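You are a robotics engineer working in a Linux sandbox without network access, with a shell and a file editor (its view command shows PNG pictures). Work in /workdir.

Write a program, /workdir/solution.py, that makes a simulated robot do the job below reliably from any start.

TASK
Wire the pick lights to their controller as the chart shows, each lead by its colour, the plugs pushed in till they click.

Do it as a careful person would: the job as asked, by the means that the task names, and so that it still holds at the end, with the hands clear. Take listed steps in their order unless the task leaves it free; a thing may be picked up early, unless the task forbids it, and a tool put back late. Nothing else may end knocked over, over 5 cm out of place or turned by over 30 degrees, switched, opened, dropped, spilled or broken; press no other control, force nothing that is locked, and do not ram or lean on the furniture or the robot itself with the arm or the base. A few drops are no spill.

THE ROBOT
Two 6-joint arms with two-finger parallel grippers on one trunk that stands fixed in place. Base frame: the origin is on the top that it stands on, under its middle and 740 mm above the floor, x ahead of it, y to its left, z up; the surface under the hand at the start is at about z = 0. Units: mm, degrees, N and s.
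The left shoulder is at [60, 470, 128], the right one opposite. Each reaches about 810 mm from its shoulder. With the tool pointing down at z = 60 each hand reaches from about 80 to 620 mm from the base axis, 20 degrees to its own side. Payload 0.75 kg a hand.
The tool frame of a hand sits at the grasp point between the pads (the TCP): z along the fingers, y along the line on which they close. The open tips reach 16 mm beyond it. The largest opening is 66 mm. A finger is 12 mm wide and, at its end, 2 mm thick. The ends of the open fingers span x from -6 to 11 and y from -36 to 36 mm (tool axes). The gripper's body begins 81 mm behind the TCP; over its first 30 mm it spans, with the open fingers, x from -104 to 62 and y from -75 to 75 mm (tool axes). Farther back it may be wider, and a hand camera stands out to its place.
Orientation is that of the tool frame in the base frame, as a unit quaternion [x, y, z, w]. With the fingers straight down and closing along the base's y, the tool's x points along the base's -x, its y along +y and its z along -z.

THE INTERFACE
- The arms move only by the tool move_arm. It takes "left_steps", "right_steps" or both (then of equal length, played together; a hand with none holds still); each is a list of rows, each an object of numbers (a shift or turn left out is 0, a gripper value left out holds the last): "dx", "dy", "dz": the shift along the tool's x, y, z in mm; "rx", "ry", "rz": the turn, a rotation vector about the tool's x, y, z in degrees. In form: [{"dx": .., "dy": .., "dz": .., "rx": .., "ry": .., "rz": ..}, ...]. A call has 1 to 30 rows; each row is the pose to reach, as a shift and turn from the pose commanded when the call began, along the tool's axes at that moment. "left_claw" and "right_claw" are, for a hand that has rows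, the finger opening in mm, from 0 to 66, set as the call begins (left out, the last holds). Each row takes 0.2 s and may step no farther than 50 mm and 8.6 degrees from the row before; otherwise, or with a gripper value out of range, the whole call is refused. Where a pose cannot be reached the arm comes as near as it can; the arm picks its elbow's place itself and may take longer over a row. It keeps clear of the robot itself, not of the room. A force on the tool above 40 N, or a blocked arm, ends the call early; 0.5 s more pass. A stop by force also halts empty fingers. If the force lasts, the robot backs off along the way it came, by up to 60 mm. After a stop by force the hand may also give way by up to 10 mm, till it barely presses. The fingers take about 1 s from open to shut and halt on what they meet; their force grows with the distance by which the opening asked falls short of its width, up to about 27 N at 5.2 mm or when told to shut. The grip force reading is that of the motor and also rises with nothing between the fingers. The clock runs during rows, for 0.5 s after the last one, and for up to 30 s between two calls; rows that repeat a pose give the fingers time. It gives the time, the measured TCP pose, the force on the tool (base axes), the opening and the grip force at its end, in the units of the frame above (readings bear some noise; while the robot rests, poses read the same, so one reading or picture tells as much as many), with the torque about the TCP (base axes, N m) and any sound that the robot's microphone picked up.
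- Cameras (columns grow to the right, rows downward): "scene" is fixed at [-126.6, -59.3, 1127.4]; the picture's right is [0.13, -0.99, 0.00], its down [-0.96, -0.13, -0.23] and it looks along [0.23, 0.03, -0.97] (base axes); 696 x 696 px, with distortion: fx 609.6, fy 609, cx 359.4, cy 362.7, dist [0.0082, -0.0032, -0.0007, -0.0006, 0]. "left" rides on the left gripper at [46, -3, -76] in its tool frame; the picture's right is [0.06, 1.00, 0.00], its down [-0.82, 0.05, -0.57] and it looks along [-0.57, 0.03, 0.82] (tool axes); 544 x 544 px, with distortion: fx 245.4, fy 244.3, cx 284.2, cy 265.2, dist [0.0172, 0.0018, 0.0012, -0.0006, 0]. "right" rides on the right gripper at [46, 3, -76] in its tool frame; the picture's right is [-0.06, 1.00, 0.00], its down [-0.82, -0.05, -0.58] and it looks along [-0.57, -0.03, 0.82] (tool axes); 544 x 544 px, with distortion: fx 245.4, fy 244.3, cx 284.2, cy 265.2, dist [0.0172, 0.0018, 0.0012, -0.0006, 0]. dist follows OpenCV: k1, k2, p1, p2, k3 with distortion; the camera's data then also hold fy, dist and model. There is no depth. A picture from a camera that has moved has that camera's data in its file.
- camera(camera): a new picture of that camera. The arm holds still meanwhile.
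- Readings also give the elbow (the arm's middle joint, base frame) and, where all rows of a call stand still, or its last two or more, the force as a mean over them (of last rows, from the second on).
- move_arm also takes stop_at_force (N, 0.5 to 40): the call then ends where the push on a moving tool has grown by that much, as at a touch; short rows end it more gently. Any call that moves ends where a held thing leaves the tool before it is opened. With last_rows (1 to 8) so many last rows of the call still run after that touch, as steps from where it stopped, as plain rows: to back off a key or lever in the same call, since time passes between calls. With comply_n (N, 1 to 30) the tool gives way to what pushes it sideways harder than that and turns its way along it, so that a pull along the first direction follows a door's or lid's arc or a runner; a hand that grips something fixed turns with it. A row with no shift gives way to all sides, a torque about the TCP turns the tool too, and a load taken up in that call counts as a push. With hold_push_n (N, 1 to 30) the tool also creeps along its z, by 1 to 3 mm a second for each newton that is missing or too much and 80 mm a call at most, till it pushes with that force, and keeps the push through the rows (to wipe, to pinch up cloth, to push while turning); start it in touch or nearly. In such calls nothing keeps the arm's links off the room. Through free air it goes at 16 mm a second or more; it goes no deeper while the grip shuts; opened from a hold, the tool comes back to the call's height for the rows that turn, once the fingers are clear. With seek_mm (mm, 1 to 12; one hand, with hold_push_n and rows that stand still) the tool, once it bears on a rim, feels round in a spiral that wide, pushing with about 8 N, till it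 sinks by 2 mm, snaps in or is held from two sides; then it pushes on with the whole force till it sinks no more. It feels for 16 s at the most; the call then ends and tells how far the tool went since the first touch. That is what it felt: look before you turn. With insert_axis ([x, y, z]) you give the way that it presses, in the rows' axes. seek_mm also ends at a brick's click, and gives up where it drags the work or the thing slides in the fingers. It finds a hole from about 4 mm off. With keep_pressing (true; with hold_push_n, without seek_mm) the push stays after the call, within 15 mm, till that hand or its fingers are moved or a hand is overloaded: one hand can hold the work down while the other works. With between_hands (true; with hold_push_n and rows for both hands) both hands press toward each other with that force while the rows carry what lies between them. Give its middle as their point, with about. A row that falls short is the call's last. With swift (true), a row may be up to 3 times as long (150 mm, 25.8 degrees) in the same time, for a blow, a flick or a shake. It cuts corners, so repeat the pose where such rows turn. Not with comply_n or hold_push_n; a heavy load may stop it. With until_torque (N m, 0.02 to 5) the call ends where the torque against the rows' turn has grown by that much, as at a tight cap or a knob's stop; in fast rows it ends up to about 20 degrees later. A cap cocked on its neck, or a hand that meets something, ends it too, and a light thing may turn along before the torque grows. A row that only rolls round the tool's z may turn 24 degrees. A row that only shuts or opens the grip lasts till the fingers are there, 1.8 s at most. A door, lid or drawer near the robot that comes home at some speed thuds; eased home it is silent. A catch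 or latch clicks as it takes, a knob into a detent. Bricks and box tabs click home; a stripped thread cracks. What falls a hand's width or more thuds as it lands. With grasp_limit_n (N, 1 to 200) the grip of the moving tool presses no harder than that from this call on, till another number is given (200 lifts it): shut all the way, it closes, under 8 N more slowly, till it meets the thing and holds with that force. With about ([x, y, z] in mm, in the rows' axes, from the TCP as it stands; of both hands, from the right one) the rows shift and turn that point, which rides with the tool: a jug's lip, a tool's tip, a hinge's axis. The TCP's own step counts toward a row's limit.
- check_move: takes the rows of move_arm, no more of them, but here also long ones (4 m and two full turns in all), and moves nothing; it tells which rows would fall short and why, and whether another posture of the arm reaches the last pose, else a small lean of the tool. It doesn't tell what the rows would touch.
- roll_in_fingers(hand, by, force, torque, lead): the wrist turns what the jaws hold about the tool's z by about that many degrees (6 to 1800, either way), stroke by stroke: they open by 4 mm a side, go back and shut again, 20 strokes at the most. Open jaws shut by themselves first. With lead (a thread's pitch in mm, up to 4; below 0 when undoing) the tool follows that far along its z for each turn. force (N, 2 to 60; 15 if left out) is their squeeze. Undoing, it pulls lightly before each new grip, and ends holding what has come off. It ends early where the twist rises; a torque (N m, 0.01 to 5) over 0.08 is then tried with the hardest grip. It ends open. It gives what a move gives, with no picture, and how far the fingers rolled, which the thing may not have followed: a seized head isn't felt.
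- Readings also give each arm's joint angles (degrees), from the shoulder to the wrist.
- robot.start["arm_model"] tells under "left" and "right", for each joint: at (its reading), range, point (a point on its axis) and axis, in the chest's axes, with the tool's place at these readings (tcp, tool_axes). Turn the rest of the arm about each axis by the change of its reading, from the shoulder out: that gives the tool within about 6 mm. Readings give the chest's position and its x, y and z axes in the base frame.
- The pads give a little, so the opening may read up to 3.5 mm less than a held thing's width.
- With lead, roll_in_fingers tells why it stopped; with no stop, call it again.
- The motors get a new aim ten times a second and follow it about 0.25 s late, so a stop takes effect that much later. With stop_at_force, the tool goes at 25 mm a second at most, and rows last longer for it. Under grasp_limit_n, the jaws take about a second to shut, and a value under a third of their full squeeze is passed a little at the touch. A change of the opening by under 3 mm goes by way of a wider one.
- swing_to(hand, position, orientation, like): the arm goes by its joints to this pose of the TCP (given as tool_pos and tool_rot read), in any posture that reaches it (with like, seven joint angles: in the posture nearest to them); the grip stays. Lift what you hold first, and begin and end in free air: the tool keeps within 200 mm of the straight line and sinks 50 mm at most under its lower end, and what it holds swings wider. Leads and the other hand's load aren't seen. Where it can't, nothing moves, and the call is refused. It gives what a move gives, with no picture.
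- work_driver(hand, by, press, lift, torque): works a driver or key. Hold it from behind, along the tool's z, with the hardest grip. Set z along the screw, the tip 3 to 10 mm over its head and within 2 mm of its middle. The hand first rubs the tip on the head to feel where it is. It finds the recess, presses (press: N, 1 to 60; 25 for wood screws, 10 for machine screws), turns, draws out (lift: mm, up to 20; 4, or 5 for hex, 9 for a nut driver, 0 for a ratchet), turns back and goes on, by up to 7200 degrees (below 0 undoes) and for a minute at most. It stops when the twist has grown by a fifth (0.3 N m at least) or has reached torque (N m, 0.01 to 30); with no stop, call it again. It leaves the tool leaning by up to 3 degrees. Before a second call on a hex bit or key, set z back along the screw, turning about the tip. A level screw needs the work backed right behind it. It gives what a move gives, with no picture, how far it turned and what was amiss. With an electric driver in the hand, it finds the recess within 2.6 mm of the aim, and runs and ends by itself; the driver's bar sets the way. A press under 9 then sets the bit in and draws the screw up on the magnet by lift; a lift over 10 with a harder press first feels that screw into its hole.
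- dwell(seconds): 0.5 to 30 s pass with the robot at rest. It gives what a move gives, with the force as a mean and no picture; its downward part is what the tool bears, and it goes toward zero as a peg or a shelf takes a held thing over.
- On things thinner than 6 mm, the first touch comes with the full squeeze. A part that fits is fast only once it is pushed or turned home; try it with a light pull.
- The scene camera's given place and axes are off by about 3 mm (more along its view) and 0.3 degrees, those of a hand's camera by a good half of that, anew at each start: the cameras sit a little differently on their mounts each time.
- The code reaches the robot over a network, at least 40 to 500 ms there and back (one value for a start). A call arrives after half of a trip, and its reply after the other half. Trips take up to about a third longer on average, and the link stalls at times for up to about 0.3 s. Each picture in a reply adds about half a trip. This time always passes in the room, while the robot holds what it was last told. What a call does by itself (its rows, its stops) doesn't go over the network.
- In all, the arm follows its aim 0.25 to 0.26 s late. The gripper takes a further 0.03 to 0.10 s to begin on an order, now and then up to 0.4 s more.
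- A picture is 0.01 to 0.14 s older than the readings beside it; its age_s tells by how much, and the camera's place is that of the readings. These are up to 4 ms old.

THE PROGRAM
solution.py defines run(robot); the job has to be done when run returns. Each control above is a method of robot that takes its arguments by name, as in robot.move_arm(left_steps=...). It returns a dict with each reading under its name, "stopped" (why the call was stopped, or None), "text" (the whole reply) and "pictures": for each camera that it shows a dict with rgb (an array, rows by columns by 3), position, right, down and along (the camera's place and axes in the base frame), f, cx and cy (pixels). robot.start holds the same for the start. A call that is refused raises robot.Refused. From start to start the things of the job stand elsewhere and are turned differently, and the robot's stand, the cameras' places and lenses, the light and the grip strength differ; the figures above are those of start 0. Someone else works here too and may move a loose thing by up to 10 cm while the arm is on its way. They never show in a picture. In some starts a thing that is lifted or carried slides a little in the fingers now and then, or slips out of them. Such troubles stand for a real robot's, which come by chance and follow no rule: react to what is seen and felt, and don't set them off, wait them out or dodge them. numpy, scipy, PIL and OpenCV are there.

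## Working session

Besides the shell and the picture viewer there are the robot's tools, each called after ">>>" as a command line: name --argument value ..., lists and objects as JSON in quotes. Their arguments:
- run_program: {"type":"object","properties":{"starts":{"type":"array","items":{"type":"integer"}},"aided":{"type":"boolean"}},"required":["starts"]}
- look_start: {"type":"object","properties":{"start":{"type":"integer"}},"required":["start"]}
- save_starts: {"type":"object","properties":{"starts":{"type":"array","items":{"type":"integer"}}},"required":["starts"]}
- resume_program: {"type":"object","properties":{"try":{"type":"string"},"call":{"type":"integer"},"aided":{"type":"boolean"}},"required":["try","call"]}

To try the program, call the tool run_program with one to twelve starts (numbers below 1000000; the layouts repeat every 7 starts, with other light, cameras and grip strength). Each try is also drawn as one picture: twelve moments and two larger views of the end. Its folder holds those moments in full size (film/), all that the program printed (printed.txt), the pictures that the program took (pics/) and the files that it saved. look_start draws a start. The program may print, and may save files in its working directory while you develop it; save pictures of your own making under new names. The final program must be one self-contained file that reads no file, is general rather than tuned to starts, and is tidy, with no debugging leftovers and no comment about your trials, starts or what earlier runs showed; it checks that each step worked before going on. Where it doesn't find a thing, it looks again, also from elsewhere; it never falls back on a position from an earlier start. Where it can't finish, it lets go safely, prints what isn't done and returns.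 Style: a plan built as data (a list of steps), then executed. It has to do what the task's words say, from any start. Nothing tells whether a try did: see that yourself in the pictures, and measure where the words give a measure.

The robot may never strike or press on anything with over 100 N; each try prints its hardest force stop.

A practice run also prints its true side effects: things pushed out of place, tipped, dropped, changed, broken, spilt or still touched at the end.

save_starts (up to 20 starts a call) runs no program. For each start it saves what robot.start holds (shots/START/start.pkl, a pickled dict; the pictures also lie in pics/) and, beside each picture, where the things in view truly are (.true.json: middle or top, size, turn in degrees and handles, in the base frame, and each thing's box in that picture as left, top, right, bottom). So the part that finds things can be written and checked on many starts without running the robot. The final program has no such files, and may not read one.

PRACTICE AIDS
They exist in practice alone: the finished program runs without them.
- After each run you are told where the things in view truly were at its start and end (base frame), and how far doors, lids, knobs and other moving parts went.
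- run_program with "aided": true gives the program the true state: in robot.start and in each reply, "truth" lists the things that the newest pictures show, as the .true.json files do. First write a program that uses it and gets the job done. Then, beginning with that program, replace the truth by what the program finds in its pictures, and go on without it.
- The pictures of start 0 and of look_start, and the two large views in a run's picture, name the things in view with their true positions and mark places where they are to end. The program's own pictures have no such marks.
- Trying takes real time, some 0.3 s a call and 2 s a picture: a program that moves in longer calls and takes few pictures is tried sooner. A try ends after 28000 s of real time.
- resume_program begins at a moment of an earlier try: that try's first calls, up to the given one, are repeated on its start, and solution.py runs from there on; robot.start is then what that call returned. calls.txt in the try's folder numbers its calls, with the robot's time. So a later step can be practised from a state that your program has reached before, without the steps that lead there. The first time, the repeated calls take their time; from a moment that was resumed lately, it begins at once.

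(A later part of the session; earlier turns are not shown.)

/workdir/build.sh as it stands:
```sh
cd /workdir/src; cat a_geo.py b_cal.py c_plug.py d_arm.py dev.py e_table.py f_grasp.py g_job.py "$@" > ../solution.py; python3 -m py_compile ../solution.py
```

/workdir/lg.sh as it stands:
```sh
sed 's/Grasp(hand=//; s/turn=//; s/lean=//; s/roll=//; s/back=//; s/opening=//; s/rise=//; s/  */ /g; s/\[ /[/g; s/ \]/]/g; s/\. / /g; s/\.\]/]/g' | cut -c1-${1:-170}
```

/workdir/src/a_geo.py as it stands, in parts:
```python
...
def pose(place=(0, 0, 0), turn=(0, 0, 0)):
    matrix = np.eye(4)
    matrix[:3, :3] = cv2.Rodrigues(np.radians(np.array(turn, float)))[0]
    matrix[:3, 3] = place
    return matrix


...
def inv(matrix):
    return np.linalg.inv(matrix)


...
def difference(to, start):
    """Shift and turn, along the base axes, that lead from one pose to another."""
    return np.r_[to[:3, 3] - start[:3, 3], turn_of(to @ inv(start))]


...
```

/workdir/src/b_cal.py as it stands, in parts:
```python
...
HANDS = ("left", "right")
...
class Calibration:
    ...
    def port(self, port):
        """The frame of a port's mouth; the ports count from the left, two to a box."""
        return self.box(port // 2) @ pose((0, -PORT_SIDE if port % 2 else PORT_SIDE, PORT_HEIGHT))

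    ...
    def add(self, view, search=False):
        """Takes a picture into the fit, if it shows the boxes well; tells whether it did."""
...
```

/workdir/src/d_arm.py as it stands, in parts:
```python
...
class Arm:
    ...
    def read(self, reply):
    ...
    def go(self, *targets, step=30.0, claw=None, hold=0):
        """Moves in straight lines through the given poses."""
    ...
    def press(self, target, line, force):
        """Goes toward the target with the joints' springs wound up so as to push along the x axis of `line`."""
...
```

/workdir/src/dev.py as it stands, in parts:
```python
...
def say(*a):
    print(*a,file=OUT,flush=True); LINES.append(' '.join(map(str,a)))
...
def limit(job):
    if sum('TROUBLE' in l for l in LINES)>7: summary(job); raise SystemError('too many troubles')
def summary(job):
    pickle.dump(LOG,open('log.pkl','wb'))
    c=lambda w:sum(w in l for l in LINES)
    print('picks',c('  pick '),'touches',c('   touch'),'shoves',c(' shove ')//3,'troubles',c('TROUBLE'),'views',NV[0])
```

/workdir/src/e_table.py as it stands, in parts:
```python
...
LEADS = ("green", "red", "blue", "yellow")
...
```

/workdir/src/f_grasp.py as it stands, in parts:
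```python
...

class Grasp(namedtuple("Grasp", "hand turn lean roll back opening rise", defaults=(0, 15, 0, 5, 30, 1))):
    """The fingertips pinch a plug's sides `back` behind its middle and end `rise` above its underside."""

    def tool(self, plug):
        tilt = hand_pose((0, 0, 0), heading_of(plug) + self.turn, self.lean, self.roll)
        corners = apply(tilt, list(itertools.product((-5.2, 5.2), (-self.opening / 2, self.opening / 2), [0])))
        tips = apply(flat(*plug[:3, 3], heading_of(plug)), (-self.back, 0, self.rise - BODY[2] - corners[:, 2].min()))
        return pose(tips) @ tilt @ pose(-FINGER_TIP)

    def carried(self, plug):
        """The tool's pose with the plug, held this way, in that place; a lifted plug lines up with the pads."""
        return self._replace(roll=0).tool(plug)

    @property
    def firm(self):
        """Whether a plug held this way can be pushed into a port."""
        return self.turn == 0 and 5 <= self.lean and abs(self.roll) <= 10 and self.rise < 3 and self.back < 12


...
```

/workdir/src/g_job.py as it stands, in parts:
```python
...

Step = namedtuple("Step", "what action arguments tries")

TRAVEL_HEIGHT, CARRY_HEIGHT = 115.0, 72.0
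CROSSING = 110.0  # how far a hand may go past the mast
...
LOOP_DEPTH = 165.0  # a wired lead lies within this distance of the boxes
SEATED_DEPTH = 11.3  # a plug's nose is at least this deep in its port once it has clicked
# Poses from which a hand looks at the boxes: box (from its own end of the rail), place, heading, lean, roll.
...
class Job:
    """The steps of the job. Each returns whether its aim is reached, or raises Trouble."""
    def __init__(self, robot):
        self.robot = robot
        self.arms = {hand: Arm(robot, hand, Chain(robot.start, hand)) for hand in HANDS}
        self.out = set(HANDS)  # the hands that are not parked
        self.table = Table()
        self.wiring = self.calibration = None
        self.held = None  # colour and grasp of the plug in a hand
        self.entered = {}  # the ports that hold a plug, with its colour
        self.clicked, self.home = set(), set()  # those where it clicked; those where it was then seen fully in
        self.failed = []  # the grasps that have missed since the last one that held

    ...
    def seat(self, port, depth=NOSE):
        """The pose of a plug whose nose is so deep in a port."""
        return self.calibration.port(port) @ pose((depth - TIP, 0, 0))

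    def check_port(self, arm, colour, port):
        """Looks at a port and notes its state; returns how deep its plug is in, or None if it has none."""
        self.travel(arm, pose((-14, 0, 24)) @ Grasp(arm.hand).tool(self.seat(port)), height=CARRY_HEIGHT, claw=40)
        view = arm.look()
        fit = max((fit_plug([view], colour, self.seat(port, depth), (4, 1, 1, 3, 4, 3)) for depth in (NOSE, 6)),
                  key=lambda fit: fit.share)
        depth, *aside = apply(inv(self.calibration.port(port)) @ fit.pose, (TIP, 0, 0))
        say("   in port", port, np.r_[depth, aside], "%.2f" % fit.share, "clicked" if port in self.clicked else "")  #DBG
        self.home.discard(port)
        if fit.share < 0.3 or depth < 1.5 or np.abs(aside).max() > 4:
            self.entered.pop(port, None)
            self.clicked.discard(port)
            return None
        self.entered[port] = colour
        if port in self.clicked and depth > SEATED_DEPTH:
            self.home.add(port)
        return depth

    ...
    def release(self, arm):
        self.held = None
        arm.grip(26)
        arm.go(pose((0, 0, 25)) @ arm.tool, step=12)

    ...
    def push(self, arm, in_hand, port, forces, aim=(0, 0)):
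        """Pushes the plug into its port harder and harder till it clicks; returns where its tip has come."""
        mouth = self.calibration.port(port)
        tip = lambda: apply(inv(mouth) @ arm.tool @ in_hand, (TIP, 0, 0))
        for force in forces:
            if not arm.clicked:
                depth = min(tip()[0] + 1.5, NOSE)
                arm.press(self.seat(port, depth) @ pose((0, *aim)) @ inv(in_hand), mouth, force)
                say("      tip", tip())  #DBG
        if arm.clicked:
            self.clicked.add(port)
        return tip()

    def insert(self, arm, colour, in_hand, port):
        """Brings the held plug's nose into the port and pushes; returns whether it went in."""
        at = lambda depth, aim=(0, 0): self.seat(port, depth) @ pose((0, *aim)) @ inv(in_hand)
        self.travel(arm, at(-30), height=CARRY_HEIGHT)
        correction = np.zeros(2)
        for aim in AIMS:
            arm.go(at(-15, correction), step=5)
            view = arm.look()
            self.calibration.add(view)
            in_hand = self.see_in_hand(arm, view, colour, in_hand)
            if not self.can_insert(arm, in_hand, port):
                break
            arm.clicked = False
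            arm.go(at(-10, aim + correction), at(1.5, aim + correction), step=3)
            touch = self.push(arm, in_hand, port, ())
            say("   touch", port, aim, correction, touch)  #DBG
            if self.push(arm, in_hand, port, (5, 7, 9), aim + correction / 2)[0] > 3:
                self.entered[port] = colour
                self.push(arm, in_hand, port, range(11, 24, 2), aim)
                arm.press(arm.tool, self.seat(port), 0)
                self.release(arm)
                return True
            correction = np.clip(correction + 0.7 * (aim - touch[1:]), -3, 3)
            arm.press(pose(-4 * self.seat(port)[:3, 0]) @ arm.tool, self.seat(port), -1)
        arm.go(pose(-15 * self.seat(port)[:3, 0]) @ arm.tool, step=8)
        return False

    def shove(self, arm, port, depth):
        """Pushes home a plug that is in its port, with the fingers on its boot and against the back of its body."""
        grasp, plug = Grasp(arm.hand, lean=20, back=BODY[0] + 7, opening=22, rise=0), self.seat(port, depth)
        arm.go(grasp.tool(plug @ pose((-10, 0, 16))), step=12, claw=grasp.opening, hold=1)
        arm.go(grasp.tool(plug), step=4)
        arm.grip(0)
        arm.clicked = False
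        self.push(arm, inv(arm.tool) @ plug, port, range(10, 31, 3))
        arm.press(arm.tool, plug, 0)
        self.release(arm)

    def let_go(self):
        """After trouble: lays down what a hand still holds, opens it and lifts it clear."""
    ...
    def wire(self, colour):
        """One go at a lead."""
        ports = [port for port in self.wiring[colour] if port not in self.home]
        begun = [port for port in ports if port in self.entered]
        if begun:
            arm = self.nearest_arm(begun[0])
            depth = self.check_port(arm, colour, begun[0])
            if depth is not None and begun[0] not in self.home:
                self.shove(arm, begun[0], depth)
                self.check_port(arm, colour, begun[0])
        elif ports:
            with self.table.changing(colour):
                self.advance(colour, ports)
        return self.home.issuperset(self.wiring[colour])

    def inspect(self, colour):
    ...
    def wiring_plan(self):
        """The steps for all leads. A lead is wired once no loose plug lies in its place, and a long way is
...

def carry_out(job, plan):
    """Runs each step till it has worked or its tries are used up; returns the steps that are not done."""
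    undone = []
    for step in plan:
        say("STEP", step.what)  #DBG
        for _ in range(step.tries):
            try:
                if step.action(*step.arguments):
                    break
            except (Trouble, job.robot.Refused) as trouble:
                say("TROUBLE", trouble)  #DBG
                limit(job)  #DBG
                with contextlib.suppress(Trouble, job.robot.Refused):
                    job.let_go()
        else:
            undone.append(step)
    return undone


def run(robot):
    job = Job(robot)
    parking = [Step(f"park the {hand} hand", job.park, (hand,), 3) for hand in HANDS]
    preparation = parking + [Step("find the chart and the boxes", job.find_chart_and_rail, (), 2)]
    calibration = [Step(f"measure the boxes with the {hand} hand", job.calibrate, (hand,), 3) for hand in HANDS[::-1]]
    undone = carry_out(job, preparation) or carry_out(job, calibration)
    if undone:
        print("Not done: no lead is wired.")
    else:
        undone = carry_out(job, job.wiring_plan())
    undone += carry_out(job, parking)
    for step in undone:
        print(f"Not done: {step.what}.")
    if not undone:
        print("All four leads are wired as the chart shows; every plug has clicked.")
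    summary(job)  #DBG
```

```bash
cd /workdir; grep -B14 -A14 TROUBLE runs/011_start4/log.txt | sh lg.sh 200; for s in 1 2 4 5 6; do echo == $s; grep "STEP [pm][la][uk]\|  pick\|lay down\|in port" runs/011_start$s/log.txt | grep -v "STEP make" | sh lg.sh 90 | head -34 | awk '{printf "%s |", $0} /in port/{print ""}' | sed 's/STEP plug in both ends of the//; s/, 5, 30, 1)//g' ; done
```

```text
76 r travel<pick [74 -240 60] err [-0.9 0.3 0.6 -0.1 -0.3 -0.3] F [-1 0 2] gap 43.9
 view 20
 plug yellow [36.5 -321 -30] 1.00
 plug yellow [83 -244.5 -30] 0.98
 hover [79.7 -241.7 5.4 1.7 -3 -27.7] 0.64
78 r pick [65 -235 31] err [0.1 -0.3 -0.5 -0.1 -0.4 0.1] F [-1 0 4] gap 29.9
 view 21
 near [79.2 -241.7 6.1 -0.9 -1.9 -27.7] 0.66 'right', 0, 15, 0, 5, 30, 1)
80 r pick [75 -239 18] err [0.7 0.6 0.3 0.1 0.3 -0.1] F [-0 0 2] gap 29.9
82 r pick [76 -239 18] err [0 0 0 -0 -0 -0] F [-0 1 6] gap 15.2
83 r pick [71 -236 46] err [-0.4 1.7 1.1 0.6 0.1 0.3] F [1 1 -6] gap 15.2
 view 22
 in hand [-0.4 0.5 0.3 -0.1 0.2 0.9] tips [-3.6 -0.4 -5] 0.43
85 r go [152 -229 68] err [0 0 0 -0 -0 0] F [-0 1 -2] gap 0.0 !! stopped in row 8 (right hand): the held thing left the tool; the commanded pose is now the measured one
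TROUBLE stopped in row 8 (right hand): the held thing left the tool; the commanded pose is now the measured one
87 r release [152 -230 69] err [0 0 0 0 -0 0] F [1 2 -2] gap 25.9
89 r release [152 -230 94] err [-0.8 -0.2 1.3 0.3 0.2 -0.5] F [0 1 -4] gap 25.9
91 r travel<look_at_table [135 -175 205] err [-1.2 -0.5 -1.2 -0.1 0 0.3] F [0 -3 -3] gap 66.2
 view 23
93 r look_at_table [135 -175 205] err [1.5 0.2 1.1 0.3 -0.1 -0.1] F [-3 -4 -3] gap 66.2
 view 24
 plug yellow [35 -321 -30] 0.97
 plug yellow [99.5 -246 -30] 0.91
 pick yellow [99.5 -246 6.1 0 0 -30] 'right', 0, 15, 0, 5, 30, 1)
97 r travel<pick [95 -243 60] err [-0.7 0.1 1.2 -0.1 -0 0.2] F [0 1 3] gap 44.2
 view 25
 plug yellow [38 -322.5 -30] 1.00
 plug yellow [104 -247.5 -30] 0.95
 hover [100.5 -244 5.9 -0.3 0.6 -25] 0.70
== 1
 pick blue [167 277.5 6 0 0 -10] 'left', 0, 15, 0 | lay down [170 330 6 0 0 20] | pick blue [140 189 6 0 0 -20] 'left', 0, 15, 0 | lay down [30 190 6 0 0 0] | green lead | pick green [165.5 97.5 6 0 0 -20] 'left', 0, 15, 0 | in port 1 [12.4 -0.2 0.7] 0.75 clicked |
 pick green [132.5 55.5 6 0 0 -70] 'left', 0, 15, 0 | in port 2 [12.3 -0 0.5] 0.84 clicked |
 red lead | pick red [207.5 -184.5 5.9 0 0 0] 'right', 0, 15, 0 | lay down [140 100 5.9 0 0 60] | pick red [173 -193.5 5.9 0 0 -50] 'right', 0, 15, 0 | in port 4 [13.1 0.2 0.7] 0.80 clicked |
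 pick red [129.5 82.5 6 0 0 30] 'left', 0, 15, 0 | in port 3 [12 0.3 0.8] 0.84 clicked |
 yellow lead | pick yellow [119 4.5 5.9 0 0 60] 'left', 0, -5, 0 | lay down [110 -100 5.9 0 0 0] | pick yellow [99.5 -285 5.9 0 0 -40] 'right', 0, 15, 0 | in port 8 [11.8 0.2 0.3] 0.80 clicked |
 pick yellow [113 -120 6.1 0 0 70] 'right', 0, 15, 0 | in port 7 [12.6 -0.2 0.6] 0.86 clicked |
 blue lead | pick blue [33.5 192 6.1 0 0 -20] 'left', 0, 15, 0 | lay down [140 -100 6.1 0 0 -60] | pick blue [72.5 214.5 6.1 0 0 90] 'left', 0, 15, 10 | lay down [160 -50 6.1 0 0 0] | pick blue [132.5 -99 6.1 0 0 20] 'right', 0, 15, 0 | in port 6 [11.6 -0.1 1.5] 0.86 clicked |
 pick blue [170 -46.5 6.1 0 0 10] 'right', 0, 15, 0 | in port 5 [13.3 -0 0.4] 0.86 clicked |
 in port 8 [11.5 0.4 1.3] 0.86 clicked |
 in port 7 [12.3 0.2 0.7] 0.88 clicked |
== 2
 yellow lead | pick yellow [132.5 -231 6.5 0 0 0] 'right', 0, 15, 0 | in port 7 [12.2 -0.1 0.1] 0.84 clicked |
 pick yellow [131 -324 6.5 0 0 -30] 'right', 0, 15, -10 | in port 8 [11.7 0.6 0.5] 0.88 clicked |
 pick blue [173 285 6.5 0 0 0] 'left', 0, 15, 0 | lay down [170 330 6.5 0 0 20] | pick blue [171.5 196.5 6.5 0 0 0] 'left', 0, 15, 0 | lay down [20 190 6.5 0 0 0] | green lead | pick green [194 145.5 6.5 0 0 -20] 'left', 0, 15, 0 | in port 1 [12.5 -0.3 -0.2] 0.80 clicked |
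 pick green [170 69 6.6 0 0 -50] 'left', 0, 15, 0 | in port 2 [12.6 0.3 -0.7] 0.71 clicked |
 red lead | pick red [110 -39 6.5 0 0 10] 'left', 0, 15, 10 | in port 3 [12.3 -0 -0.7] 0.82 clicked |
 pick red [134 -100.5 6.5 0 0 -70] 'right', 0, 15, 0 | in port 4 [13.4 0.5 0] 0.80 clicked |
 blue lead | pick blue [23 189 6.4 0 0 -20] 'left', 0, 15, 0 | lay down [140 -100 6.4 0 0 -60] | pick blue [71 208.5 6.4 0 0 90] 'left', 0, 15, 10 | lay down [160 -50 6.4 0 0 0] | pick blue [126.5 -105 6.4 0 0 160] 'right', 0, 15, 0 | in port 6 [12.6 0 0.3] 0.82 clicked |
 pick blue [173 -46.5 6.4 0 0 10] 'right', 0, 15, 0 | in port 5 [12.7 -0 -0.3] 0.86 clicked |
 in port 8 [12.3 0.2 -0.5] 0.82 clicked |
 in port 7 [11.5 0.1 0.8] 0.89 clicked |
 in port 6 [12.5 -0 0.2] 0.77 clicked |
 in port 5 [12.7 -0.1 0.1] 0.77 clicked |
 in port 4 [12.5 0.8 0.2] 0.84 clicked |
 in port 3 [12 0 -0.1] 0.84 clicked |
== 4
 yellow lead | pick yellow [78.5 -243 6.1 0 0 -30] 'right', 0, 15, 0 | pick yellow [99.5 -246 6.1 0 0 -30] 'right', 0, 15, 0 | in port 7 [11.6 -0.1 -0] 0.80 clicked |
 pick yellow [44 -333 6 0 0 -80] 'right', 180, -20, 0 | lay down [150 -300 6 0 0 0] | pick yellow [159.5 -303 6 0 0 -10] 'right', 0, 15, 0 | in port 8 [12 0.3 -0.3] 0.79 clicked |
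 green lead | pick green [114.5 156 6 0 0 -10] 'left', 0, 15, 0 | in port 1 [12 0.2 0.3] 0.82 clicked |
 pick green [107 78 6.1 0 0 -60] 'left', 0, 15, 0 | in port 2 [12.2 0.3 -0.5] 0.68 clicked |
 red lead | pick red [140 -27 6.1 0 0 20] 'left', 0, 15, 0 | in port 3 [11.4 0.2 -0.7] 0.82 clicked |
 pick red [168.5 -87 6 0 0 -50] 'right', 0, 15, 0 | in port 4 [12.6 0.7 0.9] 0.84 clicked |
 blue lead | pick blue [104 214.5 6 0 0 60] 'left', 0, 15, 0 | lay down [140 -100 6 0 0 -60] | pick blue [42.5 199.5 6 0 0 90] 'left', 0, 15, 20 | lay down [170 -50 6 0 0 0] | pick blue [138.5 -96 6 0 0 0] 'right', 0, 15, 0 | in port 6 [13 -0.4 -0.8] 0.75 clicked |
 pick blue [176 -51 6 0 0 20] 'right', 0, 15, 0 | in port 5 [12.8 -0.1 0.9] 0.80 clicked |
 in port 8 [12.4 0.1 -0.6] 0.77 clicked |
 in port 7 [11.6 0 0.7] 0.86 clicked |
 in port 6 [12.8 0.1 -1.3] 0.62 clicked |
 in port 5 [12.5 -0.3 0.1] 0.73 clicked |
 in port 4 [12.2 0.5 0.5] 0.80 clicked |
 in port 3 [12 0.2 -0.4] 0.84 clicked |
 in port 2 [12.6 0.7 -0.8] 0.68 clicked |
== 5
 green lead | pick green [143 106.5 5.3 0 0 -30] 'left', 0, 15, 0 | in port 1 [12.5 0.3 -1] 0.73 clicked |
 pick green [89 52.5 5.3 0 0 -70] 'left', 0, 15, -10 | in port 2 [12.4 0.1 0] 0.82 clicked |
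 red lead | pick red [183.5 -120 5.3 0 0 -30] 'right', 0, 15, 0 | lay down [150 100 5.3 0 0 60] | pick red [140 -195 5.3 0 0 -70] 'right', 0, 15, 0 | in port 4 [12.5 -0.5 0.2] 0.84 clicked |
 pick red [149 90 5.3 0 0 10] 'left', 0, 15, 0 | in port 3 [12.3 -0 -0.7] 0.84 clicked |
 yellow lead | pick yellow [99.5 -255 5.4 0 0 0] 'right', 0, 15, 0 | lay down [150 -170 5.4 0 0 0] | pick yellow [92 -211.5 5.4 0 0 -10] 'right', 0, 15, 0 | in port 8 [12 -0 -0.3] 0.80 clicked |
 pick yellow [152 -178.5 5.6 0 0 40] 'right', 0, 15, 0 | in port 7 [12.2 0.1 0.6] 0.70 clicked |
 blue lead | pick blue [74 147 5.6 0 0 0] 'left', 0, 15, 0 | lay down [150 -100 5.6 0 0 -60] | pick blue [74 205.5 5.6 0 0 90] 'left', 0, 15, 10 | in port 5 [13.8 0.4 0] 0.77 clicked |
 pick blue [162.5 -112.5 5.6 0 0 0] 'right', 0, 15, 0 | in port 6 [13 -0.1 -0.5] 0.73 clicked |
 in port 8 [11.7 -0.2 0.7] 0.80 clicked |
 in port 7 [11.9 0 0.6] 0.77 clicked |
 in port 6 [13.5 -0.1 -1.1] 0.71 clicked |
 in port 5 [13.4 -0 -0.1] 0.80 clicked |
 in port 4 [12 -0 0.1] 0.79 clicked |
 in port 3 [11.9 -0.1 0.3] 0.86 clicked |
 in port 2 [12.5 0.1 0.1] 0.79 clicked |
 in port 1 [12.9 -0.1 -0.7] 0.79 clicked |
== 6
 green lead | pick green [195.5 63 6 0 0 -10] 'left', 0, 15, 0 | in port 1 [11.9 0.2 -0.7] 0.79 clicked |
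 pick green [165.5 55.5 6.1 0 0 -60] 'left', 0, 15, 0 | in port 2 [12.3 -0 -0.7] 0.79 clicked |
 red lead | pick red [92 -97.5 6 0 0 30] 'left', 0, 15, -10 | lay down [150 110 6 0 0 0] | pick red [152 108 6 0 0 0] 'left', 0, 15, 0 | in port 3 [11.9 -0 -0.1] 0.84 clicked |
 pick red [131 -58.5 6 0 0 -50] 'right', 0, 15, 0 | in port 4 [12.6 0 0.5] 0.84 clicked |
 yellow lead | pick yellow [131 -261 6 0 0 -10] 'right', 0, 15, 0 | lay down [140 -170 6 0 0 0] | pick yellow [101 -208.5 6 0 0 10] 'right', 0, 15, 0 | in port 8 [11.9 0 0.1] 0.89 clicked |
 pick yellow [141.5 -177 5.8 0 0 40] 'right', 0, 15, 0 | in port 7 [11.8 -0.5 0.7] 0.91 clicked |
 blue lead | pick blue [57.5 172.5 5.7 0 0 40] 'left', 0, 15, 0 | lay down [140 -100 5.7 0 0 -60] | pick blue [29 198 5.7 0 0 100] 'left', 0, 15, 20 | lay down [170 -50 5.7 0 0 0] | pick blue [137 -96 5.7 0 0 0] 'right', 0, 15, 0 | in port 6 [11.7 -0.3 -0.7] 0.75 clicked |
 pick blue [174.5 -52.5 5.7 0 0 20] 'right', 0, 15, 0 | in port 5 [13.6 -0.1 -0.1] 0.84 clicked |
 in port 8 [12.3 -0.2 -0.4] 0.82 clicked |
 in port 7 [12 -0.2 0.8] 0.89 clicked |
 in port 6 [11.6 -0.5 2.1] 0.80 clicked |
 in port 5 [13.2 0 0.6] 0.86 clicked |
 in port 4 [13 0.4 -0.2] 0.80 clicked |
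 in port 3 [12.1 0.3 0] 0.79 clicked |
```

```bash
cd /workdir/src; python3 - <<'E'
s=open('g_job.py').read()
def rep(a,b,n=1):
    global s
    assert s.count(a)>=1,a
    s=s.replace(a,b)
rep("SEATED_DEPTH = 11.3  # a plug's nose is at least this deep in its port once it has clicked","SEATED_DEPTH = 10.8  # a latched plug's nose is seen at least this deep in its port")
rep("self.clicked, self.home = set(), set()  # those where it clicked; those where it was then seen fully in","self.latched, self.home = set(), set()  # those where it has latched; those where it was then seen fully in")
rep('"clicked" if port in self.clicked else ""','"latched" if port in self.latched else ""')
rep("self.clicked.discard(port)","self.latched.discard(port)")
rep("if port in self.clicked and depth","if port in self.latched and depth")
rep('''        if arm.clicked:
            self.clicked.add(port)
        return tip()
''','''        return tip()

    def holds(self, arm, port):
        """Pulls lightly at the plug in the fingers: one that has latched stays in."""
        mouth, before = self.calibration.port(port), arm.tool
        for force in (0, -1.5, -2.5, -3.5):
            arm.press(pose(1.5 * np.sign(force) * mouth[:3, 0]) @ arm.tool, mouth, force)
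            say("      pull", force, difference(arm.tool, before)[:3])  #DBG
            if difference(before, arm.tool)[:3] @ mouth[:3, 0] > 2.5:
                return False
        return True

    def push_home(self, arm, in_hand, port, forces):
        """Pushes a plug that has entered its port till it latches, and lets it go."""
        self.push(arm, in_hand, port, forces)
        latched = arm.clicked or self.holds(arm, port)
        if not latched:
            self.push(arm, in_hand, port, forces)
        if latched or arm.clicked:
            self.latched.add(port)
        arm.press(arm.tool, self.seat(port), 0)
        self.release(arm)
''')
rep('''                self.push(arm, in_hand, port, range(11, 24, 2), aim)
                arm.press(arm.tool, self.seat(port), 0)
                self.release(arm)
''','''                self.push_home(arm, in_hand, port, range(11, 22, 2))
''')
rep('''        self.push(arm, inv(arm.tool) @ plug, port, range(10, 31, 3))
        arm.press(arm.tool, plug, 0)
        self.release(arm)
''','''        self.push_home(arm, inv(arm.tool) @ plug, port, range(10, 29, 3))
''')
i=s.index("def carry_out")
s=s[:i]+'''def carry_out(job, plan):
    """Runs each step till it has worked or its tries are used up; returns the steps that are not done."""
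    undone = []
    for step in plan:
        say("STEP", step.what)  #DBG
        for _ in range(step.tries):
            try:
                if step.action(*step.arguments):
                    break
            except (*TROUBLES, job.robot.Refused) as trouble:
                say("TROUBLE", repr(trouble))  #DBG
                limit(job)  #DBG
                with contextlib.suppress(*TROUBLES, job.robot.Refused):
                    job.let_go()
        else:
            undone.append(step.what)
    return undone


def run(robot):
    job = Job(robot)
    parking = [Step(f"park the {hand} hand", job.park, (hand,), 3) for hand in HANDS]
    preparation = parking + [Step("find the chart and the boxes", job.find_chart_and_rail, (), 2)]
    calibration = [Step(f"measure the boxes with the {hand} hand", job.calibrate, (hand,), 3) for hand in HANDS[::-1]]
    undone = carry_out(job, preparation) or carry_out(job, calibration)
    if not undone:
        carry_out(job, job.wiring_plan())
    undone += [f"plug in both ends of the {colour} lead" for colour in LEADS if not job.wired(colour)]
    undone += carry_out(job, parking)
    for what in undone:
        print(f"Not done: {what}.")
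    if not undone:
        print("All four leads are wired as the chart shows, and every plug has latched.")
    summary(job)  #DBG
'''
rep('''        return self.home.issuperset(self.wiring[colour])
''','''        return self.wired(colour)

    def wired(self, colour):
        return bool(self.wiring) and self.home.issuperset(self.wiring[colour])
''')
rep('''Step = namedtuple("Step", "what action arguments tries")
''','''Step = namedtuple("Step", "what action arguments tries")
TROUBLES = (Trouble, np.linalg.LinAlgError, cv2.error)
''')
open('g_job.py','w').write(s)
s=open('dev.py').read()
rep("'views',NV[0])","'pulls',c('  pull ')//4,'views',NV[0]); [print(l[:110]) for l in LINES if 'TROUBLE' in l]")
rep("c(' shove ')//3","c(' shove ')//2")
open('dev.py','w').write(s)
E
cd ..; sh build.sh
```

```text
(no output)
```

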